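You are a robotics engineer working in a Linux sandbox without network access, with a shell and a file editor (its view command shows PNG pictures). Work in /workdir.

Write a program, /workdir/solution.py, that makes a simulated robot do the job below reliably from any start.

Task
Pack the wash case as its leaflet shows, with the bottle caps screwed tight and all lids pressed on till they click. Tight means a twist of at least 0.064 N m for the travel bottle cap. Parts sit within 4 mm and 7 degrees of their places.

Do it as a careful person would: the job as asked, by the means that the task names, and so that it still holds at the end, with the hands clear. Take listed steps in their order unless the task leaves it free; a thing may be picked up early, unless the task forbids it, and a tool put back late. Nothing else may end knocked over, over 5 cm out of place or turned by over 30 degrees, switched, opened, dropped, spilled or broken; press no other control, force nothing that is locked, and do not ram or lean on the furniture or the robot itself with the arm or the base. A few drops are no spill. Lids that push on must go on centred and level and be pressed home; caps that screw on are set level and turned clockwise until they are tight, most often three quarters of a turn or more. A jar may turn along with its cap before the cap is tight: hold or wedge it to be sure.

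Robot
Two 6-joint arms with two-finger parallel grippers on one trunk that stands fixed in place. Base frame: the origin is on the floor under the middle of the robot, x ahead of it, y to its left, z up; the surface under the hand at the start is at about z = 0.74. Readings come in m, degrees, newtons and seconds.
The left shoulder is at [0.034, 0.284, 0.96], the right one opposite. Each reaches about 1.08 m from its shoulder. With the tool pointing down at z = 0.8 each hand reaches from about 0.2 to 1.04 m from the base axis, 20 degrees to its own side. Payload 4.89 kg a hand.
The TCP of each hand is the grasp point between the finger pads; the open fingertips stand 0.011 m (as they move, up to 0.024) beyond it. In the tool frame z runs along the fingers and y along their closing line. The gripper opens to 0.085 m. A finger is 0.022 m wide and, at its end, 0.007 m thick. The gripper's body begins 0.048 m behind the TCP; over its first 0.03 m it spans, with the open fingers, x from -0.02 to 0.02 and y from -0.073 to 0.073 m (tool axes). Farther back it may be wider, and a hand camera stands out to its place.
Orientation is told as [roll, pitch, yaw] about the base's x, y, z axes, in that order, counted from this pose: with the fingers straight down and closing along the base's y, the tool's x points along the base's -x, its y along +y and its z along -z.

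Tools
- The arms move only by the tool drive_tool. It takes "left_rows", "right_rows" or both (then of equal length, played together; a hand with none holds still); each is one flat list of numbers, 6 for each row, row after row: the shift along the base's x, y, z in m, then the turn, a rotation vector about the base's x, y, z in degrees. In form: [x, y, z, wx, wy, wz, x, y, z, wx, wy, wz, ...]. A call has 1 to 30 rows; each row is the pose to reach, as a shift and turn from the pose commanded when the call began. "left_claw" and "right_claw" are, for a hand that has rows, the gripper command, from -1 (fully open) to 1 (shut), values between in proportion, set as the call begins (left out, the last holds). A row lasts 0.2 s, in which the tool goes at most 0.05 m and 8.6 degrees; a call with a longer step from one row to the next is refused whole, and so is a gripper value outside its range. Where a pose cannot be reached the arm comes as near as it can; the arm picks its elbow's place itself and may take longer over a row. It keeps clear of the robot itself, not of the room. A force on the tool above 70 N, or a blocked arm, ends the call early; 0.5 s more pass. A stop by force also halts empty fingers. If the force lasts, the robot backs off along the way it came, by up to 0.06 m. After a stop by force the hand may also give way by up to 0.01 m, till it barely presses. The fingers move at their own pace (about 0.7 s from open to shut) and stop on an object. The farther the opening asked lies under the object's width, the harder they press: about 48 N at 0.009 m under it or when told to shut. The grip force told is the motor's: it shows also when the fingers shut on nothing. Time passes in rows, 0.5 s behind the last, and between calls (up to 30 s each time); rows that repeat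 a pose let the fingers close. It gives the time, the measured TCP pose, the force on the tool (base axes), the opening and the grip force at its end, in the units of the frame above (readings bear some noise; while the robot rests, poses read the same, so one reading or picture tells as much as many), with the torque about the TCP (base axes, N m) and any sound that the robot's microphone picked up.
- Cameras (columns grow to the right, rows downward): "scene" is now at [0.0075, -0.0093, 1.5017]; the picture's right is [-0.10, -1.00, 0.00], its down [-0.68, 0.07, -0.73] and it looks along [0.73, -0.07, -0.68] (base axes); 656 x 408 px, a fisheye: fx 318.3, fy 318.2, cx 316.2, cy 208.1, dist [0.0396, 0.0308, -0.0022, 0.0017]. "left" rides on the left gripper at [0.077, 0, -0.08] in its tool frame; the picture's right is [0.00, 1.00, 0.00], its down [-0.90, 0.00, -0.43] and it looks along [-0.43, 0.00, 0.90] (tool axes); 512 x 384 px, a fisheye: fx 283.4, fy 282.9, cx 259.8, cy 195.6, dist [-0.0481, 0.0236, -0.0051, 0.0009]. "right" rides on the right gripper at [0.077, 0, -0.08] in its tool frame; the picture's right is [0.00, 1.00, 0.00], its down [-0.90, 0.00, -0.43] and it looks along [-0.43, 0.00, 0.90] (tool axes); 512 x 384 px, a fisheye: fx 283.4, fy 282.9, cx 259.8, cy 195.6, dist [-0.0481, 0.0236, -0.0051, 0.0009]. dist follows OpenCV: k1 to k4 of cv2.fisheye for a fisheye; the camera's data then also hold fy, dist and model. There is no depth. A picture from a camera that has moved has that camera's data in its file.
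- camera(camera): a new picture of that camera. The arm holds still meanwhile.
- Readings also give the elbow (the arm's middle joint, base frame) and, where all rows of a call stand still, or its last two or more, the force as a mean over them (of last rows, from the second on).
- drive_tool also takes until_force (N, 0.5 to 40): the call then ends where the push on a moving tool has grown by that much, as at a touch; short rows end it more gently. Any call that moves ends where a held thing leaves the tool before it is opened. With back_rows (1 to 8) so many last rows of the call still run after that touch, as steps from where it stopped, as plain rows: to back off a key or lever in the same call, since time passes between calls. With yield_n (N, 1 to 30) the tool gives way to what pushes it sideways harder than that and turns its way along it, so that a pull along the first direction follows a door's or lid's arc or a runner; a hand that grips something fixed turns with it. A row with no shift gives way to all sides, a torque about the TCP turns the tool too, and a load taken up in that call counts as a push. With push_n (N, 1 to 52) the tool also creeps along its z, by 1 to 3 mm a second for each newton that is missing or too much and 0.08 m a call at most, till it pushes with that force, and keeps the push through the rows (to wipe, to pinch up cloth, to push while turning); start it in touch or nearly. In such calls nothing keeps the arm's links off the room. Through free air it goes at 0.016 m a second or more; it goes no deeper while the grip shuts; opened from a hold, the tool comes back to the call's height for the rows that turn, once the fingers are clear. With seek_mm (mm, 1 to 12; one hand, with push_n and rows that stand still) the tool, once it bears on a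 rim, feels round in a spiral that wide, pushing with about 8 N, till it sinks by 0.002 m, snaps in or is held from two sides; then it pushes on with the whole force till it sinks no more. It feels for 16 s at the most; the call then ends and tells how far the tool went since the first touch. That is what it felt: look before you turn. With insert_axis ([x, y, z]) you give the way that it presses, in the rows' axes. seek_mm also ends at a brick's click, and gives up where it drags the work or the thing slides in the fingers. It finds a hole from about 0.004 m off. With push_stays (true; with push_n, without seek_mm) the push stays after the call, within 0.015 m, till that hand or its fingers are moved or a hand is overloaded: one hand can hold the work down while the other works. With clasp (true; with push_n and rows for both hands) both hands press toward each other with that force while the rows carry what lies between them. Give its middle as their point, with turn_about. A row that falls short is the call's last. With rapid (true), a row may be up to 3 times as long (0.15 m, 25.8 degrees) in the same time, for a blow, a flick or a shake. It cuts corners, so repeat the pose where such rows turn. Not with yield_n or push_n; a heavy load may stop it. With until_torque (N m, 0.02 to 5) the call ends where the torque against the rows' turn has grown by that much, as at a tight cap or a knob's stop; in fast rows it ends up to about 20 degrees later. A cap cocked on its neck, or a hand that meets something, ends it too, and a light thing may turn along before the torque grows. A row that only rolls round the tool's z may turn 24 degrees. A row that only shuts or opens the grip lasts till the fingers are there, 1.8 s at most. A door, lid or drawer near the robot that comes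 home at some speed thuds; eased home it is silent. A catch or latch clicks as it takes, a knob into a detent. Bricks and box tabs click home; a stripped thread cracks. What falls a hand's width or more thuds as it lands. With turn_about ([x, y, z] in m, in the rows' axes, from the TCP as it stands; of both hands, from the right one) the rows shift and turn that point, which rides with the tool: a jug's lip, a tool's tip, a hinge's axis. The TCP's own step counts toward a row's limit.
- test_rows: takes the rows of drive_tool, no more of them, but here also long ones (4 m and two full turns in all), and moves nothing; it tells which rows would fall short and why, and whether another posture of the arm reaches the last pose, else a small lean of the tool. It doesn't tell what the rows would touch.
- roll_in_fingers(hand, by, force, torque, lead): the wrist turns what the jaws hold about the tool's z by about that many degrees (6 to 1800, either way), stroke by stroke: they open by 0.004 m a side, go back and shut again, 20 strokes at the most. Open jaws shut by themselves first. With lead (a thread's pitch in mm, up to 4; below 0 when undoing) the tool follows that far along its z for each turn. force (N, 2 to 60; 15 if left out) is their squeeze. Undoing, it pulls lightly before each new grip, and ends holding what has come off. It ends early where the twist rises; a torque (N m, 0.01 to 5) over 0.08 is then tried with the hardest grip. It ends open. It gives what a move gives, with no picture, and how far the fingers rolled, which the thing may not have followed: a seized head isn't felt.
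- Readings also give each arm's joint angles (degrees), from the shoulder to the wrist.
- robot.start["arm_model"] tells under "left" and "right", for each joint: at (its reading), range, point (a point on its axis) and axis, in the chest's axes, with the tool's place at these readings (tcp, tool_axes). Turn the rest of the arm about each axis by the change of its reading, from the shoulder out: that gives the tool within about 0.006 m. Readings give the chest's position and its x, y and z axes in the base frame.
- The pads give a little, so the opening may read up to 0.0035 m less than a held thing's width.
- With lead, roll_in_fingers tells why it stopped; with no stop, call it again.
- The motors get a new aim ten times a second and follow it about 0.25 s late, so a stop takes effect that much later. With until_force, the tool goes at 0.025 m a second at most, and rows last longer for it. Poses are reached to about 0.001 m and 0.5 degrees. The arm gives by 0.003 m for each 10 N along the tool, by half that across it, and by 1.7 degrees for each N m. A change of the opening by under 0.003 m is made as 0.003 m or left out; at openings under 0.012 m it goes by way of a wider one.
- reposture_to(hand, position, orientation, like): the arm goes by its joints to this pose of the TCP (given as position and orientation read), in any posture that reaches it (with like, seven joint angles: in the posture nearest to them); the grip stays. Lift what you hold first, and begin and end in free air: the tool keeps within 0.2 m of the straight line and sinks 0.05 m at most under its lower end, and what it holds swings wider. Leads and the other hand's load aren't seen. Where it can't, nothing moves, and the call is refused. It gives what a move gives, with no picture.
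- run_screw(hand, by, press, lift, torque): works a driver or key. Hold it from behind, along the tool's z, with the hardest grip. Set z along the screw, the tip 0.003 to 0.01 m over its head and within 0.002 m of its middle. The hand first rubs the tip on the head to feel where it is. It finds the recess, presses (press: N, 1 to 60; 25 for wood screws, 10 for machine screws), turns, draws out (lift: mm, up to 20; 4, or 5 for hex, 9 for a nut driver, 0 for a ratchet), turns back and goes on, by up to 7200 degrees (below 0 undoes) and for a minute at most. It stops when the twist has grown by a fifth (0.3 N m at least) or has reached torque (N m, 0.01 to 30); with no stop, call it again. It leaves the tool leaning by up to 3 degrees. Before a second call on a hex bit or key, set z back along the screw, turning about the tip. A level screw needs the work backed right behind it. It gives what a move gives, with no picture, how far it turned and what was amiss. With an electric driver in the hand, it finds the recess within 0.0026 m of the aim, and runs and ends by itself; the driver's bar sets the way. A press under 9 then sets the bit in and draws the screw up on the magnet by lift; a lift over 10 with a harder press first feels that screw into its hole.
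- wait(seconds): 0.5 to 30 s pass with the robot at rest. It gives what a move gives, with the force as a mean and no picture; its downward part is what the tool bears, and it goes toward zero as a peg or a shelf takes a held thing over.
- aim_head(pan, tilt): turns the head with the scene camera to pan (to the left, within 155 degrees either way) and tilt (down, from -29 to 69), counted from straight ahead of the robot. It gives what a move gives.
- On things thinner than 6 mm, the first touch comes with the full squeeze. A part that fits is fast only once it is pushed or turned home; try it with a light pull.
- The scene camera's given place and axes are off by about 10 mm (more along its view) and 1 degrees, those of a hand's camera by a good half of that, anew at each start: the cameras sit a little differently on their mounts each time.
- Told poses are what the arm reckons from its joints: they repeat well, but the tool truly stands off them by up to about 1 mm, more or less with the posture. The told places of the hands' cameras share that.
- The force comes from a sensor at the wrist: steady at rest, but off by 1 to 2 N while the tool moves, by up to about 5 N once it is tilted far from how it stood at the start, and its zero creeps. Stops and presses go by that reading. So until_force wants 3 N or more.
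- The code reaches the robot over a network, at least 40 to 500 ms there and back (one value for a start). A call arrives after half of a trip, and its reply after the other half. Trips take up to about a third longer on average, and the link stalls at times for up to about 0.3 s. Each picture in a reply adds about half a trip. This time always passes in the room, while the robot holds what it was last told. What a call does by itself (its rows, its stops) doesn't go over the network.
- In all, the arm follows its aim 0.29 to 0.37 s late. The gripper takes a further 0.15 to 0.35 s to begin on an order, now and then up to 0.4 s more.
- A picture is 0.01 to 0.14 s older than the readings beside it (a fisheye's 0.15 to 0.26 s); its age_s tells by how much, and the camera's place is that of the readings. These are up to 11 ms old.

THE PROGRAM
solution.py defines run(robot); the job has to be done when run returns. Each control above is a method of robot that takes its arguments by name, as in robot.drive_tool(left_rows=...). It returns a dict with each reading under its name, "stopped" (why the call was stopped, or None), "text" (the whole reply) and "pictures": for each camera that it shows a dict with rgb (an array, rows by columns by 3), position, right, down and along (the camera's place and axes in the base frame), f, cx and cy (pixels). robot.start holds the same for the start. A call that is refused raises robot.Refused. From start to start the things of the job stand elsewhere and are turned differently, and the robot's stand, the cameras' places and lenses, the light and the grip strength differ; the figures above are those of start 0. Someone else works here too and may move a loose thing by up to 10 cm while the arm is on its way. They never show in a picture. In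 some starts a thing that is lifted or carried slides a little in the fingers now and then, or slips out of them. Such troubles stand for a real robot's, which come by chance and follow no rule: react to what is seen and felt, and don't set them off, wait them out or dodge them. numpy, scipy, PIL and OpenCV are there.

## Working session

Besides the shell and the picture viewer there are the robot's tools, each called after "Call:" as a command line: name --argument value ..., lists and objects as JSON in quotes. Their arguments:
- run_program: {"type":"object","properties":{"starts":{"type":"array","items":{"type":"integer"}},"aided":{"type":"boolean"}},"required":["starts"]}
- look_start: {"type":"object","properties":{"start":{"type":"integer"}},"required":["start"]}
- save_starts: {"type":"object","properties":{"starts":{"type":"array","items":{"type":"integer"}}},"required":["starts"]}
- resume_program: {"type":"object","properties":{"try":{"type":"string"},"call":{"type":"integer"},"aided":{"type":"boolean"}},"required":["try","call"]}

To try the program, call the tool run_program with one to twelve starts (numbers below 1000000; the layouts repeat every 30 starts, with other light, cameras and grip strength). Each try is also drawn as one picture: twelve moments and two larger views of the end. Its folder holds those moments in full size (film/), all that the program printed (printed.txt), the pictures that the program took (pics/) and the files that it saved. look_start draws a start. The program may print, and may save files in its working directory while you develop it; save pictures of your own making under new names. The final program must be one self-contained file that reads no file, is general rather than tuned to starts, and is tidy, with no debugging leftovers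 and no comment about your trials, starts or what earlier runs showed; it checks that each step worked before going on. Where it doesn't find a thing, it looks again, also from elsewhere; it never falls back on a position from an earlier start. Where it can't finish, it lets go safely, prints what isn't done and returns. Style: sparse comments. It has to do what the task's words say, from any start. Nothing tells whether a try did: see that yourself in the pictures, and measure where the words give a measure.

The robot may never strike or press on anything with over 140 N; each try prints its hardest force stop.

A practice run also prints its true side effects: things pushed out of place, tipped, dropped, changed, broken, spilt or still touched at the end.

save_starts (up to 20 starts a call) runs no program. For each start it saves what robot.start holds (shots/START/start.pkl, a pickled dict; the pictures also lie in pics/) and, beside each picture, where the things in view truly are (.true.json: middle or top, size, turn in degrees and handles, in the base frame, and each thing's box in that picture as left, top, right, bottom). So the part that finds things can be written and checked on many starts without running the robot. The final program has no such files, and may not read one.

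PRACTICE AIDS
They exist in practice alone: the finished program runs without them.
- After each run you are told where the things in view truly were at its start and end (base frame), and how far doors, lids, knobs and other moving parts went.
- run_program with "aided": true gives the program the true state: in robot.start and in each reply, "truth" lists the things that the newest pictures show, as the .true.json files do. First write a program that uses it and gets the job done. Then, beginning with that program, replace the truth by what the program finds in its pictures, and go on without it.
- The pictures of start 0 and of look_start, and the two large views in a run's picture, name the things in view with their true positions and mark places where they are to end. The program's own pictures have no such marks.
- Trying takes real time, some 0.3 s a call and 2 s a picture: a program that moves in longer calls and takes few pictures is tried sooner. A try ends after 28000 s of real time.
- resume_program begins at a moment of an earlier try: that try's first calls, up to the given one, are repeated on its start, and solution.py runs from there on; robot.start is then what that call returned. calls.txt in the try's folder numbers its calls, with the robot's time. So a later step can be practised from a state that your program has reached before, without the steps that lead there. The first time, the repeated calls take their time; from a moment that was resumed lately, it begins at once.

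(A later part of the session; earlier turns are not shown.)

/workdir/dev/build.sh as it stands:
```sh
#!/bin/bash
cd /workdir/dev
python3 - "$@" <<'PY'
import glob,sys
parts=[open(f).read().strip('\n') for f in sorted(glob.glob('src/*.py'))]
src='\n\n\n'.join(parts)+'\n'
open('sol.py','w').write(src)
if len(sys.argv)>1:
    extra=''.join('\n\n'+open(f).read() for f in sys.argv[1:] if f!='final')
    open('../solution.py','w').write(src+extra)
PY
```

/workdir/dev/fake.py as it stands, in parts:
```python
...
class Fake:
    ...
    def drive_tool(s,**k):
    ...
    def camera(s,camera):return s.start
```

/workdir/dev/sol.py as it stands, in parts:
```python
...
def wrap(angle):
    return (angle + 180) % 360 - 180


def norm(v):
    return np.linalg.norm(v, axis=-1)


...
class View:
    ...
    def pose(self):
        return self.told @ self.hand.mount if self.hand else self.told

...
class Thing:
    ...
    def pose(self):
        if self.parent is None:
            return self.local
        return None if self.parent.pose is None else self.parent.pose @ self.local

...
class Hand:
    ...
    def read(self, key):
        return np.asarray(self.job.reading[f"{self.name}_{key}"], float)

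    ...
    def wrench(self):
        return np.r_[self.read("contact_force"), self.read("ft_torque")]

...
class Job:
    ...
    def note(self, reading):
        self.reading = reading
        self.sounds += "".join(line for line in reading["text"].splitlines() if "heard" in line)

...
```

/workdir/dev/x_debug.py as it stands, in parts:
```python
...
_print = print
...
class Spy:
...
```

```bash
cd /workdir; ls runs; for r in 007 008 009 010 011 012; do echo == $r; wc -l runs/${r}_start0/printed.txt; grep -c until_torque runs/${r}_start0/solution.py; done; sed -n '/^def run/,$p' runs/011_start0/solution.py | head -50
```

```text
002_start1
004_start0
005_start0
006_start0
007_start0
008_start0
009_start0
010_start0
011_start0
012_start0
013_start0
014_start0
015_start0
016_start0
016_start1
016_start10
016_start14
016_start2
016_start3
016_start4
016_start5
016_start6
016_start7
016_start8
016_start9
017_start0
== 007
32 runs/007_start0/printed.txt
0
== 008
81 runs/008_start0/printed.txt
1
== 009
66 runs/009_start0/printed.txt
1
== 010
17 runs/010_start0/printed.txt
1
== 011
110 runs/011_start0/printed.txt
0
== 012
137 runs/012_start0/printed.txt
0
def run(robot):
    b=B(robot);h='left'
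    T=lambda:b.truth('cap','conditioner','wash case',cam=h,near=(.81,-.03))
    for k in range(2):
        b.grip(h,.040);b.show(h,'open');T()
        b.sync(h);z=b.p[h][2]
        b.move(h,[.8175,-.036,z],pose(-20));b.sync(h);b.move(h,[.8175,-.036,z],pose(140),hold=2);b.show(h);T()
        b.grip(h,.022);b.show(h,'grip')
        b.move(h,hold=4,push_n=15);b.show(h,'push');T()
        for i in range(10):
            b.move(h,R=Rz(-30)@b.R[h],push_n=15,w=8);b.show(h,'turn');T()
    b.pic(h,'a0')
    b.grip(h,.040);b.show(h,'open');T()
```

```bash
cd /workdir; cut -c1-200 runs/011_start0/printed.txt | head -70; echo; sed -n '/^def run/,$p' runs/009_start0/solution.py | head -40;  cut -c1-200 runs/009_start0/printed.txt | head -66
```

```text
open t 70.4 left [0.8172, -0.0365, 0.8442] [0.0, 0.4, -179.1] F [-0.1, -0.4, -0.5] T [0.04, -0.03, 0.0] w 0.0395 0.1 []
      wash case [0.788, -0.004, 0.757] -94.0 0 [0.74, 0.774]
      conditioner bottle [0.818, -0.036, 0.789] -28.0 0 [0.748, 0.831]
      travel bottle cap [0.818, -0.036, 0.832] -127.0 0 [0.822, 0.842]
 t 80.5 left [0.8181, -0.0357, 0.8446] [0.0, 0.0, 140.1] F [-0.1, -0.3, 0.3] T [0.02, 0.0, -0.02] w 0.0395 0.1 []
      wash case [0.788, -0.004, 0.757] -94.0 0 [0.74, 0.774]
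      conditioner bottle [0.818, -0.036, 0.789] -28.0 0 [0.748, 0.831]
      travel bottle cap [0.818, -0.036, 0.832] -127.0 0 [0.822, 0.842]
grip t 82.7 left [0.8181, -0.0357, 0.8447] [0.0, 0.0, 140.1] F [-0.1, -0.1, 0.5] T [0.01, 0.0, -0.02] w 0.03 33.9 []
push t 84.4 left [0.8182, -0.0363, 0.844] [0.0, 0.2, 140.1] F [-2.4, 0.3, 15.1] T [0.04, 0.12, -0.02] w 0.03 33.4 []
      wash case [0.788, -0.004, 0.757] -94.0 0 [0.74, 0.774]
      conditioner bottle [0.819, -0.036, 0.789] -28.0 1 [0.747, 0.831]
      travel bottle cap [0.819, -0.036, 0.832] -127.0 1 [0.821, 0.842]
turn t 86.0 left [0.8179, -0.0367, 0.8437] [-0.3, 0.1, 110.1] F [-3.3, -0.7, 15.0] T [-0.08, 0.16, 0.0] w 0.03 33.9 []
      wash case [0.788, -0.004, 0.757] -94.0 0 [0.74, 0.774]
      conditioner bottle [0.819, -0.036, 0.789] -29.0 1 [0.747, 0.831]
      travel bottle cap [0.819, -0.036, 0.831] -157.0 1 [0.821, 0.842]
turn t 87.5 left [0.8176, -0.0364, 0.8433] [-0.4, -0.1, 80.0] F [-3.8, -0.6, 15.2] T [-0.04, 0.12, -0.01] w 0.03 34.3 []
      wash case [0.788, -0.004, 0.757] -94.0 0 [0.74, 0.774]
      conditioner bottle [0.818, -0.036, 0.789] -29.0 0 [0.748, 0.831]
      travel bottle cap [0.818, -0.036, 0.831] 173.0 0 [0.821, 0.841]
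turn t 89.1 left [0.8175, -0.0361, 0.843] [-0.4, -0.4, 49.9] F [-2.5, -0.1, 15.2] T [0.07, 0.23, 0.01] w 0.03 33.7 []
      wash case [0.788, -0.004, 0.757] -94.0 0 [0.74, 0.774]
      conditioner bottle [0.818, -0.036, 0.789] -30.0 0 [0.748, 0.831]
      travel bottle cap [0.818, -0.036, 0.831] 143.0 0 [0.821, 0.841]
turn t 90.8 left [0.8176, -0.0359, 0.8427] [-0.5, -0.2, 20.0] F [-1.9, -0.3, 13.8] T [-0.01, 0.16, 0.02] w 0.03 33.5 []
      wash case [0.788, -0.004, 0.757] -94.0 0 [0.74, 0.774]
      conditioner bottle [0.818, -0.036, 0.789] -30.0 0 [0.748, 0.831]
      travel bottle cap [0.819, -0.036, 0.831] 113.0 0 [0.821, 0.841]
turn t 92.4 left [0.818, -0.0362, 0.8424] [-0.3, -0.4, -10.1] F [-2.9, 1.2, 13.5] T [0.07, 0.1, 0.02] w 0.03 33.6 []
      wash case [0.788, -0.004, 0.757] -94.0 0 [0.74, 0.774]
      conditioner bottle [0.819, -0.036, 0.789] -31.0 1 [0.748, 0.831]
      travel bottle cap [0.819, -0.036, 0.83] 83.0 0 [0.82, 0.841]
turn t 93.9 left [0.8184, -0.0363, 0.8424] [-0.4, -0.4, -39.8] F [-2.5, -0.2, 13.2] T [-0.01, 0.11, -0.01] w 0.03 33.8 []
      wash case [0.788, -0.004, 0.757] -94.0 0 [0.74, 0.774]
      conditioner bottle [0.819, -0.036, 0.789] -31.0 1 [0.747, 0.831]
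      travel bottle cap [0.819, -0.036, 0.83] 54.0 1 [0.82, 0.841]
turn t 95.5 left [0.8185, -0.0364, 0.8421] [-0.3, -0.5, -70.0] F [-2.7, 0.0, 14.5] T [0.0, 0.12, 0.01] w 0.03 33.5 []
      wash case [0.788, -0.004, 0.757] -94.0 0 [0.74, 0.774]
      conditioner bottle [0.819, -0.036, 0.789] -32.0 1 [0.748, 0.831]
      travel bottle cap [0.819, -0.036, 0.83] 23.0 1 [0.82, 0.84]
turn t 97.1 left [0.8182, -0.0361, 0.8414] [0.0, -0.4, -99.8] F [-3.4, -0.6, 14.7] T [-0.04, 0.17, -0.02] w 0.03 33.9 []
      wash case [0.788, -0.004, 0.757] -94.0 0 [0.74, 0.774]
      conditioner bottle [0.819, -0.036, 0.789] -33.0 0 [0.748, 0.831]
      travel bottle cap [0.819, -0.036, 0.83] -6.0 0 [0.82, 0.84]
turn t 98.8 left [0.8181, -0.0361, 0.8411] [0.1, -0.1, -130.1] F [-3.1, -0.4, 14.8] T [0.07, 0.16, -0.02] w 0.03 33.3 []
      wash case [0.788, -0.004, 0.757] -94.0 0 [0.74, 0.774]
      conditioner bottle [0.819, -0.036, 0.789] -34.0 0 [0.748, 0.831]
      travel bottle cap [0.819, -0.036, 0.829] -37.0 0 [0.819, 0.84]
turn t 100.4 left [0.8183, -0.0364, 0.8408] [-0.1, 0.2, -160.1] F [-2.4, 0.2, 14.8] T [0.02, 0.17, -0.02] w 0.03 33.6 []
      wash case [0.788, -0.004, 0.757] -94.0 0 [0.74, 0.774]
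      conditioner bottle [0.819, -0.036, 0.789] -34.0 0 [0.748, 0.831]
      travel bottle cap [0.819, -0.036, 0.829] -66.0 0 [0.819, 0.839]
open t 103.0 left [0.818, -0.0365, 0.8404] [-0.2, 0.1, -160.2] F [0.0, 0.0, 0.4] T [-0.01, -0.01, -0.01] w 0.04 0.1 []
      wash case [0.788, -0.004, 0.757] -94.0 0 [0.74, 0.774]
      conditioner bottle [0.818, -0.036, 0.789] -34.0 0 [0.748, 0.831]
      travel bottle cap [0.818, -0.036, 0.83] -66.0 0 [0.82, 0.84]
 t 112.6 left [0.8172, -0.0356, 0.8404] [0.0, -0.3, 140.0] F [-0.7, -0.5, 0.1] T [0.06, -0.11, -0.04] w 0.04 0.0 []
      wash case [0.788, -0.004, 0.757] -94.0 0 [0.74, 0.774]
      conditioner bottle [0.818, -0.036, 0.789] -34.0 0 [0.748, 0.831]
      travel bottle cap [0.818, -0.036, 0.83] -66.0 0 [0.82, 0.84]
grip t 114.8 left [0.8172, -0.0356, 0.8404] [0.0, -0.3, 140.0] F [-0.7, -0.4, 0.2] T [0.05, -0.12, -0.05] w 0.03 28.7 []
push t 116.5 left [0.8176, -0.036, 0.84] [0.0, -0.1, 140.0] F [-2.7, 0.6, 14.8] T [0.07, 0.0, -0.04] w 0.03 29.1 []
      wash case [0.788, -0.004, 0.757] -94.0 0 [0.74, 0.774]
      conditioner bottle [0.819, -0.036, 0.789] -34.0 0 [0.748, 0.831]
      travel bottle cap [0.819, -0.036, 0.829] -66.0 0 [0.819, 0.839]
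turn t 118.3 left [0.8179, -0.0362, 0.8392] [-0.1, 0.0, 110.1] F [-1.1, -0.4, 12.7] T [-0.06, 0.05, -0.01] w 0.03 29.1 []
      wash case [0.788, -0.004, 0.757] -94.0 0 [0.74, 0.774]
      conditioner bottle [0.819, -0.036, 0.789] -35.0 0 [0.748, 0.831]
      travel bottle cap [0.819, -0.036, 0.829] -96.0 0 [0.819, 0.839]

def run(robot):
    b=B(robot);h='left'
    T=lambda:b.truth('cap','conditioner','wash case',cam=h,near=(.81,-.03))
    b.grip(h,.044);T()
    for F in (10,20,20):
        b.sync(h)
        b.move(h,[.819,-.035,.86],pose(-20));b.move(h,[.819,-.035,.8475],pose(120),hold=2);b.show(h)
        b.grip(h,.022);b.show(h,'grip')
        b.move(h,hold=4,push_n=F);b.show(h,'push');T()
        for i in range(4):
            b.move(h,R=Rz(-60)@b.R[h],push_n=F,w=8,until_torque=.2);b.show(h,'turn');T()
        b.pic(h,'a%d'%F)
        b.grip(h,.042);b.show(h,'open');T()
    b.sync(h)
    b.move(h,[.8,0,.95],pose(0));b.move(h,[.6,0.1,1.0],pose(90))
    for k,w in enumerate((.085,.042,0)):
        b.grip(h,w)
        b.move('right',[.6,-.07,1.10],pose(90,-65),hold=2);b.pic('right','g%d'%k);print(b.last['left_position'],b.last['left_orientation'],b.last['left_grip_width'])
    b.grip(h,.042);b.move(h,[.6,0.1,1.0],pose(0),hold=2);b.pic('right','g3');print(b.last['left_position'],b.last['left_orientation'],b.last['left_grip_width'])
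      wash case [0.788, -0.004, 0.757] -94.0 0 [0.74, 0.774]
      conditioner bottle [0.818, -0.036, 0.789] -41.0 0 [0.748, 0.831]
 t 77.5 left [0.8189, -0.035, 0.8446] [-0.1, -0.3, 119.7] F [0.0, -0.3, 0.0] T [0.02, 0.01, -0.03] w 0.0437 0.1 []
grip t 79.6 left [0.8189, -0.0351, 0.8445] [-0.1, -0.3, 119.6] F [0.1, -0.5, -0.1] T [0.05, 0.01, -0.02] w 0.0221 0.0 []
push t 81.2 left [0.8185, -0.0349, 0.8415] [-0.1, 0.0, 119.6] F [-2.4, -1.0, 8.3] T [0.02, 0.04, -0.01] w 0.0221 0.6 []
      wash case [0.788, -0.004, 0.757] -94.0 0 [0.74, 0.774]
      conditioner bottle [0.819, -0.036, 0.79] -41.0 0 [0.748, 0.831]
turn t 84.4 left [0.8186, -0.0359, 0.8412] [-0.3, -0.3, 59.8] F [-2.6, -2.2, 10.5] T [-0.08, 0.04, 0.06] w 0.0221 1.0 []
      wash case [0.791, -0.001, 0.757] -94.0 0 [0.74, 0.774]
      conditioner bottle [0.821, -0.032, 0.79] -64.0 0 [0.748, 0.831]
turn t 86.8 left [0.819, -0.0345, 0.8416] [-0.1, -0.4, -0.3] F [-1.8, 1.5, 9.5] T [0.1, -0.06, 0.03] w 0.0221 1.3 []
      wash case [0.796, -0.001, 0.757] -95.0 0 [0.74, 0.774]
      conditioner bottle [0.826, -0.034, 0.79] -86.0 0 [0.748, 0.831]
turn t 89.2 left [0.8204, -0.0344, 0.8414] [0.3, -0.3, -60.0] F [2.0, 2.4, 10.6] T [0.04, -0.07, 0.06] w 0.0224 2.4 []
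      wash case [0.797, -0.005, 0.757] -97.0 0 [0.74, 0.774]
      conditioner bottle [0.826, -0.04, 0.789] -113.0 0 [0.748, 0.831]
turn t 91.6 left [0.8203, -0.0353, 0.8415] [0.3, -0.4, -120.3] F [2.9, -0.3, 9.1] T [-0.08, 0.01, 0.03] w 0.0221 2.0 []
      wash case [0.791, -0.008, 0.757] -101.0 0 [0.74, 0.774]
      conditioner bottle [0.817, -0.044, 0.79] -146.0 0 [0.748, 0.831]
open t 94.6 left [0.8203, -0.0354, 0.8418] [0.4, -0.4, -120.3] F [0.3, -0.3, -0.4] T [0.04, 0.03, -0.03] w 0.042 0.2 []
      wash case [0.791, -0.008, 0.757] -101.0 0 [0.74, 0.774]
      conditioner bottle [0.817, -0.043, 0.789] -146.0 0 [0.748, 0.831]
 t 102.6 left [0.8172, -0.0344, 0.8409] [-0.6, 0.2, 119.8] F [0.3, -0.4, 0.4] T [0.03, 0.03, 0.01] w 0.042 0.0 []
grip t 104.7 left [0.8167, -0.0347, 0.8421] [-0.4, 0.2, 119.7] F [-0.7, -1.6, 2.7] T [0.05, 0.13, -0.03] w 0.0221 1.0 []
push t 106.4 left [0.817, -0.0351, 0.8413] [-0.5, 0.7, 119.6] F [-5.4, -0.2, 20.1] T [-0.13, 0.23, -0.06] w 0.0224 3.1 []
      wash case [0.794, -0.006, 0.757] -100.0 0 [0.74, 0.774]
      conditioner bottle [0.821, -0.042, 0.79] -145.0 0 [0.748, 0.831]
turn t 110.5 left [0.82, -0.0355, 0.8417] [-1.3, 0.3, 60.3] F [3.5, -2.6, 21.1] T [-0.07, -0.07, 0.1] w 0.0204 5.0 []
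      wash case [0.794, -0.006, 0.757] -100.0 0 [0.74, 0.774]
      conditioner bottle [0.819, -0.041, 0.79] 167.0 1 [0.748, 0.832]
turn t 113.3 left [0.819, -0.0369, 0.8417] [-0.8, -0.1, 0.3] F [1.3, -5.6, 19.5] T [-0.14, -0.01, 0.19] w 0.0204 5.8 []
      wash case [0.791, -0.001, 0.757] -104.0 0 [0.74, 0.774]
      conditioner bottle [0.814, -0.037, 0.79] 108.0 1 [0.748, 0.831]
turn t 115.7 left [0.8172, -0.0364, 0.8415] [-0.2, -0.1, -59.7] F [-4.4, -4.3, 20.8] T [-0.01, 0.29, 0.18] w 0.0204 5.4 []
      wash case [0.793, 0.006, 0.757] -107.0 0 [0.74, 0.774]
      conditioner bottle [0.815, -0.031, 0.789] 49.0 0 [0.748, 0.831]
turn t 118.2 left [0.8176, -0.0349, 0.8415] [-0.2, 0.4, -119.6] F [-4.7, -0.3, 20.6] T [0.09, 0.02, 0.19] w 0.0204 6.0 []
      wash case [0.801, 0.01, 0.757] -111.0 0 [0.74, 0.774]
      conditioner bottle [0.821, -0.029, 0.789] -10.0 0 [0.748, 0.831]
open t 121.5 left [0.8175, -0.0349, 0.8418] [-0.2, 0.3, -119.6] F [0.5, -0.1, 0.2] T [0.0, 0.06, -0.01] w 0.0423 0.2 []
      wash case [0.801, 0.01, 0.757] -111.0 0 [0.74, 0.774]
      conditioner bottle [0.821, -0.029, 0.789] -10.0 0 [0.748, 0.831]
 t 129.6 left [0.8193, -0.0344, 0.8351] [-0.4, -0.2, 119.6] F [-0.1, -0.2, 0.6] T [0.02, -0.04, -0.02] w 0.0423 0.1 []
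grip t 131.8 left [0.8204, -0.0345, 0.8416] [-0.6, 0.0, 119.6] F [1.5, 0.8, 11.2] T [0.07, 0.0, -0.05] w 0.0207 5.8 []
push t 133.5 left [0.8207, -0.0344, 0.8414] [-0.5, 0.1, 119.6] F [-0.8, 1.3, 20.1] T [0.08, 0.14, -0.04] w 0.0207 6.1 []
      wash case [0.801, 0.009, 0.757] -111.0 0 [0.74, 0.774]
      conditioner bottle [0.819, -0.03, 0.789] -5.0 0 [0.748, 0.831]
turn t 136.4 left [0.8185, -0.0356, 0.8416] [-0.2, 0.1, 76.0] F [0.4, -0.8, 0.7] T [0.1, 0.0, -0.01] w 0.0207 5.1 ['stopped in row 7 (left hand): the torque grew by the amount asked; the commanded pos
      wash case [0.801, 0.009, 0.757] -111.0 0 [0.74, 0.774]
      conditioner bottle [0.821, -0.03, 0.79] -39.0 0 [0.748, 0.831]
turn t 139.4 left [0.819, -0.0359, 0.842] [-0.1, -0.3, 38.5] F [-1.1, -0.6, 3.3] T [0.04, -0.01, -0.01] w 0.0204 4.6 ['stopped in row 6 (left hand): the torque grew by the amount asked; the commanded 
      wash case [0.807, 0.009, 0.757] -113.0 0 [0.74, 0.774]
      conditioner bottle [0.825, -0.031, 0.79] -65.0 0 [0.748, 0.831]
turn t 142.0 left [0.8203, -0.0341, 0.8416] [0.2, -0.9, -6.4] F [0.3, -0.1, 3.6] T [-0.04, -0.06, -0.01] w 0.0207 5.5 ['stopped in row 7 (left hand): the torque grew by the amount asked; the commanded
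      wash case [0.812, 0.007, 0.757] -116.0 0 [0.74, 0.774]
      conditioner bottle [0.828, -0.035, 0.789] -104.0 0 [0.748, 0.831]
turn t 145.2 left [0.8234, -0.033, 0.8415] [0.4, -1.1, -63.6] F [0.0, 0.2, 1.9] T [-0.01, 0.06, -0.02] w 0.0207 6.2 ['stopped in row 8 (left hand): the torque grew by the amount asked; the commanded p
      wash case [0.813, 0.004, 0.757] -118.0 0 [0.74, 0.774]
      conditioner bottle [0.827, -0.038, 0.79] -155.0 0 [0.748, 0.831]
open t 147.6 left [0.8245, -0.0331, 0.841] [0.4, -1.1, -63.6] F [0.3, -0.5, -0.1] T [0.06, 0.02, -0.02] w 0.0417 0.0 []
      wash case [0.813, 0.004, 0.757] -118.0 0 [0.74, 0.774]
      conditioner bottle [0.828, -0.039, 0.789] -155.0 0 [0.748, 0.831]
[0.5994, 0.1003, 1.0001] [0.0, 0.1, 90.1] 0.0848
[0.5993, 0.1002, 1.0001] [0.0, 0.1, 90.1] 0.0417
[0.5994, 0.1001, 1.0002] [0.0, 0.1, 90.1] 0.0
[0.5994, 0.1, 1.0005] [-0.2, 0.2, 0.2] 0.0423
```

```bash
cd /workdir; cut -c1-200 runs/011_start0/printed.txt | tail -42 | grep -v 'wash case'; echo; grep -n -i "tight\|twist" runs/011_start0/*.txt runs/017_start0/calls.txt | head; sed -n 105,125p runs/017_start0/calls.txt | cut -c1-220
```

```text
      conditioner bottle [0.819, -0.036, 0.789] -35.0 0 [0.748, 0.831]
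      travel bottle cap [0.819, -0.036, 0.829] -96.0 0 [0.819, 0.839]
turn t 120.1 left [0.8177, -0.0358, 0.8387] [-0.3, 0.1, 80.1] F [-0.2, -0.3, 16.1] T [0.0, 0.14, -0.01] w 0.0297 28.8 []
      conditioner bottle [0.818, -0.036, 0.789] -35.0 0 [0.748, 0.831]
      travel bottle cap [0.818, -0.036, 0.829] -126.0 0 [0.819, 0.839]
turn t 121.7 left [0.8178, -0.036, 0.8384] [-0.5, -0.2, 50.2] F [0.0, -0.4, 13.4] T [-0.06, 0.12, -0.01] w 0.0297 29.0 []
      conditioner bottle [0.818, -0.036, 0.789] -36.0 0 [0.748, 0.831]
      travel bottle cap [0.818, -0.036, 0.829] -155.0 0 [0.819, 0.839]
turn t 123.3 left [0.8179, -0.0363, 0.8382] [-0.4, -0.4, 20.2] F [0.5, -1.3, 15.3] T [0.09, 0.11, 0.0] w 0.0297 29.1 []
      conditioner bottle [0.818, -0.036, 0.789] -42.0 0 [0.748, 0.831]
      travel bottle cap [0.818, -0.036, 0.828] 175.0 0 [0.818, 0.839]
turn t 124.9 left [0.818, -0.0362, 0.8381] [-0.1, -0.6, -9.6] F [-0.5, -1.9, 15.7] T [0.06, 0.03, 0.03] w 0.0297 29.2 []
      conditioner bottle [0.818, -0.036, 0.789] -60.0 0 [0.748, 0.831]
      travel bottle cap [0.818, -0.036, 0.828] 145.0 0 [0.818, 0.838]
turn t 126.5 left [0.8182, -0.0363, 0.8379] [-0.2, -0.4, -39.6] F [-1.3, -1.9, 15.7] T [0.14, 0.08, 0.03] w 0.0297 29.5 []
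      conditioner bottle [0.818, -0.036, 0.789] -76.0 0 [0.748, 0.831]
      travel bottle cap [0.818, -0.035, 0.828] 115.0 0 [0.818, 0.838]
turn t 128.1 left [0.8177, -0.0362, 0.8379] [0.1, -0.6, -69.8] F [-1.9, -0.8, 15.7] T [0.01, 0.14, 0.05] w 0.0297 29.0 []
      conditioner bottle [0.818, -0.035, 0.789] -104.0 0 [0.748, 0.831]
      travel bottle cap [0.818, -0.035, 0.828] 85.0 0 [0.818, 0.838]
turn t 129.6 left [0.8173, -0.0366, 0.8378] [0.2, -0.3, -99.7] F [-2.2, -1.2, 15.0] T [-0.1, 0.23, 0.08] w 0.0297 28.6 []
      conditioner bottle [0.818, -0.036, 0.789] -133.0 0 [0.748, 0.831]
      travel bottle cap [0.818, -0.036, 0.828] 55.0 0 [0.818, 0.838]
turn t 131.2 left [0.817, -0.0365, 0.8378] [0.1, -0.2, -129.7] F [-3.0, -0.7, 15.6] T [-0.06, 0.22, 0.06] w 0.0297 28.6 []
      conditioner bottle [0.818, -0.036, 0.789] -162.0 0 [0.748, 0.831]
      travel bottle cap [0.818, -0.036, 0.828] 25.0 0 [0.818, 0.838]
turn t 132.8 left [0.8171, -0.0361, 0.8378] [0.2, -0.1, -159.7] F [-3.0, -0.2, 15.5] T [0.1, 0.13, 0.04] w 0.0297 28.6 []
      conditioner bottle [0.818, -0.036, 0.789] 168.0 0 [0.748, 0.831]
      travel bottle cap [0.818, -0.035, 0.828] -5.0 0 [0.818, 0.838]
open t 135.5 left [0.8175, -0.0362, 0.8371] [0.1, -0.1, -159.8] F [0.2, 0.2, 0.0] T [-0.04, 0.03, -0.01] w 0.0395 0.1 []
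      conditioner bottle [0.819, -0.036, 0.789] 168.0 0 [0.748, 0.831]
      travel bottle cap [0.819, -0.036, 0.828] -5.0 0 [0.818, 0.838]

105 203.2 s drive_tool
106 203.2 s camera
107 206.0 s drive_tool
108 208.3 s drive_tool
109 209.8 s drive_tool
110 212.0 s drive_tool
111 214.3 s drive_tool
112 216.6 s drive_tool
113 218.8 s drive_tool
114 221.1 s drive_tool
115 223.3 s drive_tool
116 225.6 s drive_tool
117 228.5 s drive_tool
118 233.6 s drive_tool
119 238.9 s drive_tool
120 241.1 s drive_tool
121 242.6 s drive_tool
122 245.7 s drive_tool
123 248.7 s drive_tool
124 251.8 s drive_tool
125 254.8 s drive_tool
```

```bash
cd /workdir; cat > dev/x_e1.py <<'EOF'
def run(robot):
    robot=Spy(robot);job=Job(robot);h=job.hands[1];R=robot
    def T(tag):
        t=R.camera(camera='left')['truth'];c=h.pose[:2,3]
        g=lambda n:min([u for u in t if n in u['name']],key=lambda u:norm(np.array(u['centre'][:2])-c))
        cap,b,case=g('cap'),g('shampoo'),[u for u in t if u['name']=='wash case'][0]
        _print(tag,'z%.1f'%(h.pose[2,3]*1e3),'yaw%.0f'%h.read('orientation')[2],'F',h.wrench[:3],'T',h.wrench[3:],'cap',cap['yaw'],'bot',b['yaw'],'rel',wrap(cap['yaw']-b['yaw']),'case',case['centre'][:2],case['yaw'],(job.reading['stopped'] or '')[:18])
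    def rows(rs,**k):
        job.note(R.drive_tool(left_rows=[float(v) for r in rs for v in r],**k))
    def turn(a,step=8,**k):
        n=int(np.ceil(abs(a)/step));rows([[0,0,0,0,0,-a*(i+1)/n] for i in range(n)],**k)
    P=lambda f:dict(push_n=f,insert_axis=[0,0,-1])
    def regrip():
        f=h.wrench[2];rows([[0,0,f/2100,0,0,0]]*3);T('unload')
        rows([[0]*6]*5,left_claw=.09);T('open')
        a=(149-h.read('orientation')[2])%360
        turn(-a/2,until_torque=.04);T('back');turn(-a/2,20);T('back')
        rows([[0]*6]*5,left_claw=1);T('shut')
    T('start');rows([[0]*6]*4,**P(12))
    for i in range(2):turn(160,**P(12),until_torque=.08);T('first')
    regrip()
    rows([[0]*6]*4,**P(19))
    for th in (.04,.05,.06,.07,.08,.09,.10,.12,.14):
        for k in range(6):
            if (149-h.read('orientation')[2])%360>290 and (149-h.read('orientation')[2])%360<350:regrip();rows([[0]*6]*4,**P(19))
            turn(40,**P(19),until_torque=th);T(f'th{th}')
            if job.reading['stopped']:rows([[0]*6]*4,**P(19));break
        else:break
    for f in (30,40,50):
        regrip()
        for th in (.08,.1,.12,.15,.18,.22):
            rows([[0]*6]*5,**P(f))
            turn(45,**P(f),until_torque=th);T(f'f{f} th{th}')
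            if not job.reading['stopped']:break
    regrip()
EOF
dev/build.sh x_debug.py x_e1.py
```

```text
(no output)
```

Call:
resume_program --try "runs/017_start0" --call 108 --aided true

```text
start 0: the program ran to its end; ended at 358 s after 148 calls; force stops 0; side effects: case gel cap is still touched; picture: runs/018_start0/film.png
truly, at the start (base frame, m): wash case middle [0.785, -0.006, 0.757], turned -90.0 degrees; shampoo bottle middle [0.778, 0.37, 0.781], turned 18.0 degrees; shower gel bottle middle [0.663, 0.305, 0.781], turned 177.0 degrees; conditioner bottle middle [0.791, 0.211, 0.781], turned -25.0 degrees; day cream pot middle [0.904, -0.062, 0.754], turned 149.0 degrees; night cream pot middle [0.629, 0.149, 0.754], turned 4.0 degrees; toothbrush tube middle [0.881, 0.166, 0.789], turned 10.0 degrees; travel soap dish middle [0.648, -0.125, 0.749], turned -36.0 degrees; guest soap middle [0.759, -0.184, 0.752], turned -28.0 degrees; travel bottle cap middle [0.87, 0.24, 0.75], turned 54.0 degrees; travel bottle cap middle [0.677, 0.41, 0.75], turned -146.0 degrees; travel bottle cap middle [0.966, 0.27, 0.75], turned -97.0 degrees; cream pot lid middle [0.651, -0.002, 0.748], turned 0.0 degrees; cream pot lid middle [0.735, 0.291, 0.748], turned -94.0 degrees; soap dish lid middle [0.641, -0.458, 0.751], turned 145.0 degrees; wash case lid middle [0.831, -0.367, 0.797], turned 104.0 degrees
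truly, at the end (base frame, m): wash case middle [0.784, 0.011, 0.757], turned -114.0 degrees; shampoo bottle middle [0.844, 0.065, 0.79], turned -78.0 degrees; shower gel bottle middle [0.823, 0.018, 0.789], turned 64.0 degrees; conditioner bottle middle [0.801, -0.029, 0.789], turned 31.0 degrees; day cream pot middle [0.904, -0.062, 0.754], turned 149.0 degrees; night cream pot middle [0.629, 0.149, 0.754], turned 4.0 degrees; toothbrush tube middle [0.881, 0.166, 0.789], turned 10.0 degrees; travel soap dish middle [0.648, -0.125, 0.749], turned -36.0 degrees; guest soap middle [0.759, -0.184, 0.752], turned -28.0 degrees; travel bottle cap middle [0.87, 0.24, 0.75], turned 54.0 degrees; travel bottle cap middle [0.844, 0.065, 0.828], turned -140.0 degrees; travel bottle cap middle [0.966, 0.27, 0.75], turned -97.0 degrees; cream pot lid middle [0.651, -0.002, 0.748], turned 0.0 degrees; cream pot lid middle [0.735, 0.291, 0.748], turned -94.0 degrees; soap dish lid middle [0.641, -0.458, 0.751], turned 145.0 degrees; wash case lid middle [0.831, -0.367, 0.797], turned 104.0 degrees
1.0 stopped in row 2 (
f40 th0.15 z838.2 yaw146 F [-1.2  0.7  5.6] T [-0.08  0.06 -0.05] cap -127.0 bot -65.0 rel -62.0 case [0.786, 0.001] -101.0 stopped in row 2 (
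f40 th0.18 z838.1 yaw144 F [-1.2  0.2  5.6] T [-0.11  0.05 -0.04] cap -129.0 bot -67.0 rel -62.0 case [0.787, 0.001] -101.0 stopped in row 2 (
f40 th0.22 z837.9 yaw143 F [-1.2 -0.3  6. ] T [-0.04  0.07 -0.01] cap -130.0 bot -68.0 rel -62.0 case [0.785, 0.002] -104.0 stopped in row 2 (
unload z839.1 yaw142 F [ 0.   0.1 -0.1] T [-0.04  0.   -0.01] cap -131.0 bot -68.0 rel -63.0 case [0.785, 0.002] -104.0 
open z839.1 yaw142 F [ 0.1  0.  -0.1] T [-0.03  0.01 -0.01] cap -131.0 bot -69.0 rel -62.0 case [0.785, 0.002] -104.0 
back z839.1 yaw146 F [ 0.1 -0.1 -0.3] T [ 0.    0.01 -0.02] cap -131.0 bot -69.0 rel -62.0 case [0.785, 0.002] -104.0 
back z839.2 yaw149 F [ 0.1 -0.3  0. ] T [ 0.03  0.01 -0.03] cap -131.0 bot -69.0 rel -62.0 case [0.785, 0.002] -104.0 
shut z839.3 yaw149 F [ 0.2 -0.5  0.3] T [ 0.05  0.02 -0.02] cap -131.0 bot -69.0 rel -62.0 case [0.785, 0.002] -104.0 
f50 th0.08 z838.3 yaw147 F [-1.2  0.3  4.2] T [ 0.06 -0.03 -0.01] cap -134.0 bot -71.0 rel -63.0 case [0.786, 0.003] -104.0 stopped in row 2 (
f50 th0.1 z838.2 yaw147 F [ 0.4 -0.1  4.6] T [ 0.05 -0.01  0.  ] cap -134.0 bot -72.0 rel -62.0 case [0.784, 0.007] -109.0 stopped in row 2 (
f50 th0.12 z838.3 yaw146 F [-0.6  0.4  4.7] T [-0.01 -0.03 -0.03] cap -135.0 bot -73.0 rel -62.0 case [0.785, 0.007] -109.0 stopped in row 2 (
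f50 th0.15 z838.2 yaw145 F [-1.2  0.   6.1] T [-0.04  0.01 -0.04] cap -136.0 bot -74.0 rel -62.0 case [0.785, 0.007] -109.0 stopped in row 2 (
f50 th0.18 z838.1 yaw144 F [-1.1 -0.5  5.8] T [ 0.06 -0.11 -0.01] cap -137.0 bot -75.0 rel -62.0 case [0.784, 0.011] -114.0 stopped in row 2 (
f50 th0.22 z838.1 yaw142 F [-2.6  0.6  6.7] T [ 0.   -0.02 -0.02] cap -139.0 bot -77.0 rel -62.0 case [0.784, 0.011] -114.0 stopped in row 2 (
unload z838.6 yaw142 F [-1.   0.  -0.3] T [ 0.   -0.14 -0.01] cap -139.0 bot -77.0 rel -62.0 case [0.784, 0.011] -114.0 
open z840.1 yaw142 F [-0.3  0.1 -0.3] T [-0.02 -0.04 -0.01] cap -140.0 bot -78.0 rel -62.0 case [0.784, 0.011] -114.0 
back z840.2 yaw145 F [ 0.2  0.  -0.1] T [0.   0.01 0.  ] cap -140.0 bot -78.0 rel -62.0 case [0.784, 0.011] -114.0 
back z840.3 yaw149 F [-0.7 -0.2 -0.7] T [ 0.01 -0.11  0.  ] cap -140.0 bot -78.0 rel -62.0 case [0.784, 0.011] -114.0 
shut z840.4 yaw149 F [-0.4  0.  -0.4] T [-0.02 -0.08 -0.01] cap -140.0 bot -78.0 rel -62.0 case [0.784, 0.011] -114.0
```

```bash
cd /workdir; cut -c1-150 runs/018_start0/printed.txt | head -56; grep -m3 'stopped in row' runs/018_start0/log.txt | cut -c150-700
```

```text
start z853.1 yaw149 F [-0.2 -0.3  0.1] T [ 0.05 -0.04 -0.01] cap 74.0 bot -44.0 rel 118.0 case [0.785, -0.006] -90.0 
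first z851.1 yaw-11 F [-2.1 -1.3 11.3] T [-0.17  0.18 -0.01] cap -86.0 bot -44.0 rel -42.0 case [0.785, -0.006] -90.0 
first z849.9 yaw-170 F [-2.1 -1.5 10.7] T [ 0.03  0.04 -0.01] cap 114.0 bot -45.0 rel 159.0 case [0.785, -0.006] -90.0 
unload z849.9 yaw-170 F [-0.5 -0.1  2.7] T [-0.03 -0.09 -0.02] cap 114.0 bot -45.0 rel 159.0 case [0.785, -0.006] -90.0 
open z849.0 yaw-170 F [0.  0.2 0.2] T [-0.03 -0.04  0.  ] cap 114.0 bot -45.0 rel 159.0 case [0.785, -0.006] -90.0 
back z849.0 yaw-11 F [-0.1  0.3  0.3] T [-0.06 -0.02 -0.03] cap 114.0 bot -45.0 rel 159.0 case [0.785, -0.006] -90.0 
back z848.5 yaw149 F [-0.1  0.1  0.4] T [-0.02 -0.04 -0.02] cap 114.0 bot -45.0 rel 159.0 case [0.785, -0.006] -90.0 
shut z848.5 yaw149 F [-0.2 -0.2  0.9] T [ 0.02 -0.05 -0.02] cap 114.0 bot -45.0 rel 159.0 case [0.785, -0.006] -90.0 
th0.04 z848.2 yaw109 F [-5.5  1.2 18.4] T [0.13 0.04 0.  ] cap 74.0 bot -45.0 rel 119.0 case [0.785, -0.006] -90.0 
th0.04 z847.4 yaw69 F [-3.9  0.7 19.8] T [0.12 0.02 0.  ] cap 34.0 bot -45.0 rel 79.0 case [0.785, -0.006] -90.0 
th0.04 z847.0 yaw29 F [-2.5 -1.3 17.7] T [ 0.   -0.03 -0.01] cap -6.0 bot -45.0 rel 39.0 case [0.785, -0.006] -90.0 
th0.04 z846.7 yaw-11 F [-1.1 -1.2 17.8] T [0.04 0.07 0.  ] cap -46.0 bot -46.0 rel 0.0 case [0.785, -0.006] -90.0 
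th0.04 z846.4 yaw-51 F [-1.8 -0.9 17.3] T [-0.09  0.01  0.04] cap -86.0 bot -46.0 rel -40.0 case [0.785, -0.006] -90.0 
th0.04 z846.3 yaw-58 F [-0.5 -0.1  2. ] T [ 0.07  0.01 -0.01] cap -93.0 bot -39.0 rel -54.0 case [0.785, -0.006] -90.0 stopped in row 3 (
th0.05 z846.2 yaw-58 F [0.3 0.1 1.1] T [ 0.01  0.   -0.02] cap -94.0 bot -32.0 rel -62.0 case [0.785, -0.006] -90.0 stopped in row 2 (
th0.06 z846.3 yaw-58 F [-0.4 -0.2  1.1] T [ 0.04 -0.09 -0.03] cap -94.0 bot -32.0 rel -62.0 case [0.785, -0.006] -91.0 stopped in row 2 (
th0.07 z846.3 yaw-59 F [0.1 0.3 3.6] T [ 0.02  0.01 -0.04] cap -94.0 bot -32.0 rel -62.0 case [0.786, -0.006] -91.0 stopped in row 2 (
th0.08 z846.2 yaw-61 F [ 0.5 -0.5  3.6] T [ 0.08  0.09 -0.02] cap -96.0 bot -34.0 rel -62.0 case [0.786, -0.006] -91.0 stopped in row 2 (
th0.09 z846.2 yaw-62 F [-0.9  0.   4. ] T [-0.13  0.03 -0.03] cap -97.0 bot -35.0 rel -62.0 case [0.786, -0.006] -91.0 stopped in row 2 (
th0.1 z846.2 yaw-64 F [-0.6  0.2  3.2] T [ 0.01 -0.04 -0.01] cap -99.0 bot -37.0 rel -62.0 case [0.786, -0.006] -91.0 stopped in row 2 (
th0.12 z846.2 yaw-65 F [-0.2 -0.2  3.9] T [ 0.06  0.09 -0.04] cap -101.0 bot -38.0 rel -63.0 case [0.786, -0.006] -91.0 stopped in row 2 (
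th0.14 z846.2 yaw-86 F [ 0.3 -0.7  1.9] T [ 0.09  0.   -0.01] cap -121.0 bot -59.0 rel -62.0 case [0.786, -0.006] -91.0 stopped in row 4 (
unload z846.2 yaw-86 F [-0.2 -0.6  2.7] T [ 0.07  0.07 -0.01] cap -121.0 bot -59.0 rel -62.0 case [0.786, -0.006] -92.0 
open z845.0 yaw-86 F [ 0.6 -0.5  0.2] T [0.05 0.06 0.01] cap -121.0 bot -59.0 rel -62.0 case [0.786, -0.006] -92.0 
back z845.0 yaw31 F [-0.4 -0.8  0.5] T [ 0.1  -0.07  0.  ] cap -121.0 bot -59.0 rel -62.0 case [0.786, -0.006] -92.0 
back z845.3 yaw149 F [-0.1 -0.1 -0.4] T [ 0.   -0.02 -0.01] cap -121.0 bot -59.0 rel -62.0 case [0.786, -0.006] -92.0 
shut z845.2 yaw149 F [ 0.1 -0.3 -0.3] T [ 0.01  0.01 -0.02] cap -121.0 bot -59.0 rel -62.0 case [0.786, -0.006] -92.0 
f30 th0.08 z841.2 yaw147 F [ 0.1 -0.6  0.2] T [ 0.09  0.02 -0.02] cap -113.0 bot -51.0 rel -62.0 case [0.786, -0.006] -92.0 stopped in row 2 (
f30 th0.1 z839.0 yaw146 F [-1.3 -0.7  3.9] T [-0.02  0.06 -0.02] cap -114.0 bot -52.0 rel -62.0 case [0.787, -0.005] -92.0 stopped in row 2 (
f30 th0.12 z838.8 yaw145 F [-1.8 -0.3  4.2] T [-0.02 -0.01 -0.05] cap -114.0 bot -52.0 rel -62.0 case [0.787, -0.005] -92.0 stopped in row 2 (
f30 th0.15 z838.8 yaw143 F [-1.5 -0.2  3.9] T [-0.06 -0.06 -0.05] cap -116.0 bot -54.0 rel -62.0 case [0.788, -0.005] -93.0 stopped in row 2 (
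f30 th0.18 z838.8 yaw140 F [-1.2 -0.4  4.8] T [ 0.04  0.09 -0.03] cap -119.0 bot -57.0 rel -62.0 case [0.788, -0.005] -94.0 stopped in row 3 (
f30 th0.22 z838.7 yaw134 F [ 1.  -0.4  4.1] T [ 0.   -0.07  0.  ] cap -124.0 bot -62.0 rel -62.0 case [0.788, -0.004] -94.0 stopped in row 3 (
unload z839.3 yaw134 F [-0.1 -0.3  0. ] T [ 0.02 -0.01  0.  ] cap -124.0 bot -62.0 rel -62.0 case [0.788, -0.004] -94.0 
open z839.4 yaw134 F [-0.2 -0.4 -0.2] T [ 0.04 -0.03 -0.01] cap -124.0 bot -62.0 rel -62.0 case [0.788, -0.004] -94.0 
back z839.4 yaw142 F [-0.2 -0.1  0.1] T [-0.01 -0.06 -0.01] cap -124.0 bot -62.0 rel -62.0 case [0.788, -0.004] -94.0 
back z839.4 yaw149 F [ 0.  -0.1  0.4] T [ 0.01 -0.01 -0.02] cap -124.0 bot -62.0 rel -62.0 case [0.788, -0.004] -94.0 
shut z839.4 yaw149 F [ 0.1 -0.1  0.6] T [ 0.    0.01 -0.01] cap -124.0 bot -62.0 rel -62.0 case [0.788, -0.004] -94.0 
f40 th0.08 z838.2 yaw149 F [-0.2  0.1  3.1] T [ 0.   -0.04 -0.02] cap -125.0 bot -62.0 rel -63.0 case [0.789, -0.004] -95.0 stopped in row 2 (
f40 th0.1 z838.0 yaw148 F [-1.7 -0.4  4.9] T [ 0.02  0.01 -0.02] cap -125.0 bot -63.0 rel -62.0 case [0.789, -0.003] -96.0 stopped in row 2 (
f40 th0.12 z838.1 yaw148 F [0.2 0.7 4.4] T [ 0.   -0.06 -0.02] cap -125.0 bot -63.0 rel -62.0 case [0.786, 0.001] -101.0 stopped in row 2 (
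f40 th0.15 z838.2 yaw146 F [-1.2  0.7  5.6] T [-0.08  0.06 -0.05] cap -127.0 bot -65.0 rel -62.0 case [0.786, 0.001] -101.0 stopped in row 2 (
f40 th0.18 z838.1 yaw144 F [-1.2  0.2  5.6] T [-0.11  0.05 -0.04] cap -129.0 bot -67.0 rel -62.0 case [0.787, 0.001] -101.0 stopped in row 2 (
f40 th0.22 z837.9 yaw143 F [-1.2 -0.3  6. ] T [-0.04  0.07 -0.01] cap -130.0 bot -68.0 rel -62.0 case [0.785, 0.002] -104.0 stopped in row 2 (
unload z839.1 yaw142 F [ 0.   0.1 -0.1] T [-0.04  0.   -0.01] cap -131.0 bot -68.0 rel -63.0 case [0.785, 0.002] -104.0 
open z839.1 yaw142 F [ 0.1  0.  -0.1] T [-0.03  0.01 -0.01] cap -131.0 bot -69.0 rel -62.0 case [0.785, 0.002] -104.0 
back z839.1 yaw146 F [ 0.1 -0.1 -0.3] T [ 0.    0.01 -0.02] cap -131.0 bot -69.0 rel -62.0 case [0.785, 0.002] -104.0 
back z839.2 yaw149 F [ 0.1 -0.3  0. ] T [ 0.03  0.01 -0.03] cap -131.0 bot -69.0 rel -62.0 case [0.785, 0.002] -104.0 
shut z839.3 yaw149 F [ 0.2 -0.5  0.3] T [ 0.05  0.02 -0.02] cap -131.0 bot -69.0 rel -62.0 case [0.785, 0.002] -104.0 
f50 th0.08 z838.3 yaw147 F [-1.2  0.3  4.2] T [ 0.06 -0.03 -0.01] cap -134.0 bot -71.0 rel -63.0 case [0.786, 0.003] -104.0 stopped in row 2 (
f50 th0.1 z838.2 yaw147 F [ 0.4 -0.1  4.6] T [ 0.05 -0.01  0.  ] cap -134.0 bot -72.0 rel -62.0 case [0.784, 0.007] -109.0 stopped in row 2 (
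f50 th0.12 z838.3 yaw146 F [-0.6  0.4  4.7] T [-0.01 -0.03 -0.03] cap -135.0 bot -73.0 rel -62.0 case [0.785, 0.007] -109.0 stopped in row 2 (
f50 th0.15 z838.2 yaw145 F [-1.2  0.   6.1] T [-0.04  0.01 -0.04] cap -136.0 bot -74.0 rel -62.0 case [0.785, 0.007] -109.0 stopped in row 2 (
f50 th0.18 z838.1 yaw144 F [-1.1 -0.5  5.8] T [ 0.06 -0.11 -0.01] cap -137.0 bot -75.0 rel -62.0 case [0.784, 0.011] -114.0 stopped in row 2 (
f50 th0.22 z838.1 yaw142 F [-2.6  0.6  6.7] T [ 0.   -0.02 -0.02] cap -139.0 bot -77.0 rel -62.0 case [0.784, 0.011] -114.0 stopped in row 2 (
unload z838.6 yaw142 F [-1.   0.  -0.3] T [ 0.   -0.14 -0.01] cap -139.0 bot -77.0 rel -62.0 case [0.784, 0.011] -114.0 
.01, -0.01] g29.7/48 stopped in row 3 (left hand): the torque grew by the amount asked; the commanded pose is now the measured one
 -0.02] g29.7/47 stopped in row 2 (left hand): the torque grew by the amount asked; the commanded pose is now the measured one
0.09, -0.03] g29.7/48 stopped in row 2 (left hand): the torque grew by the amount asked; the commanded pose is now the measured one
```

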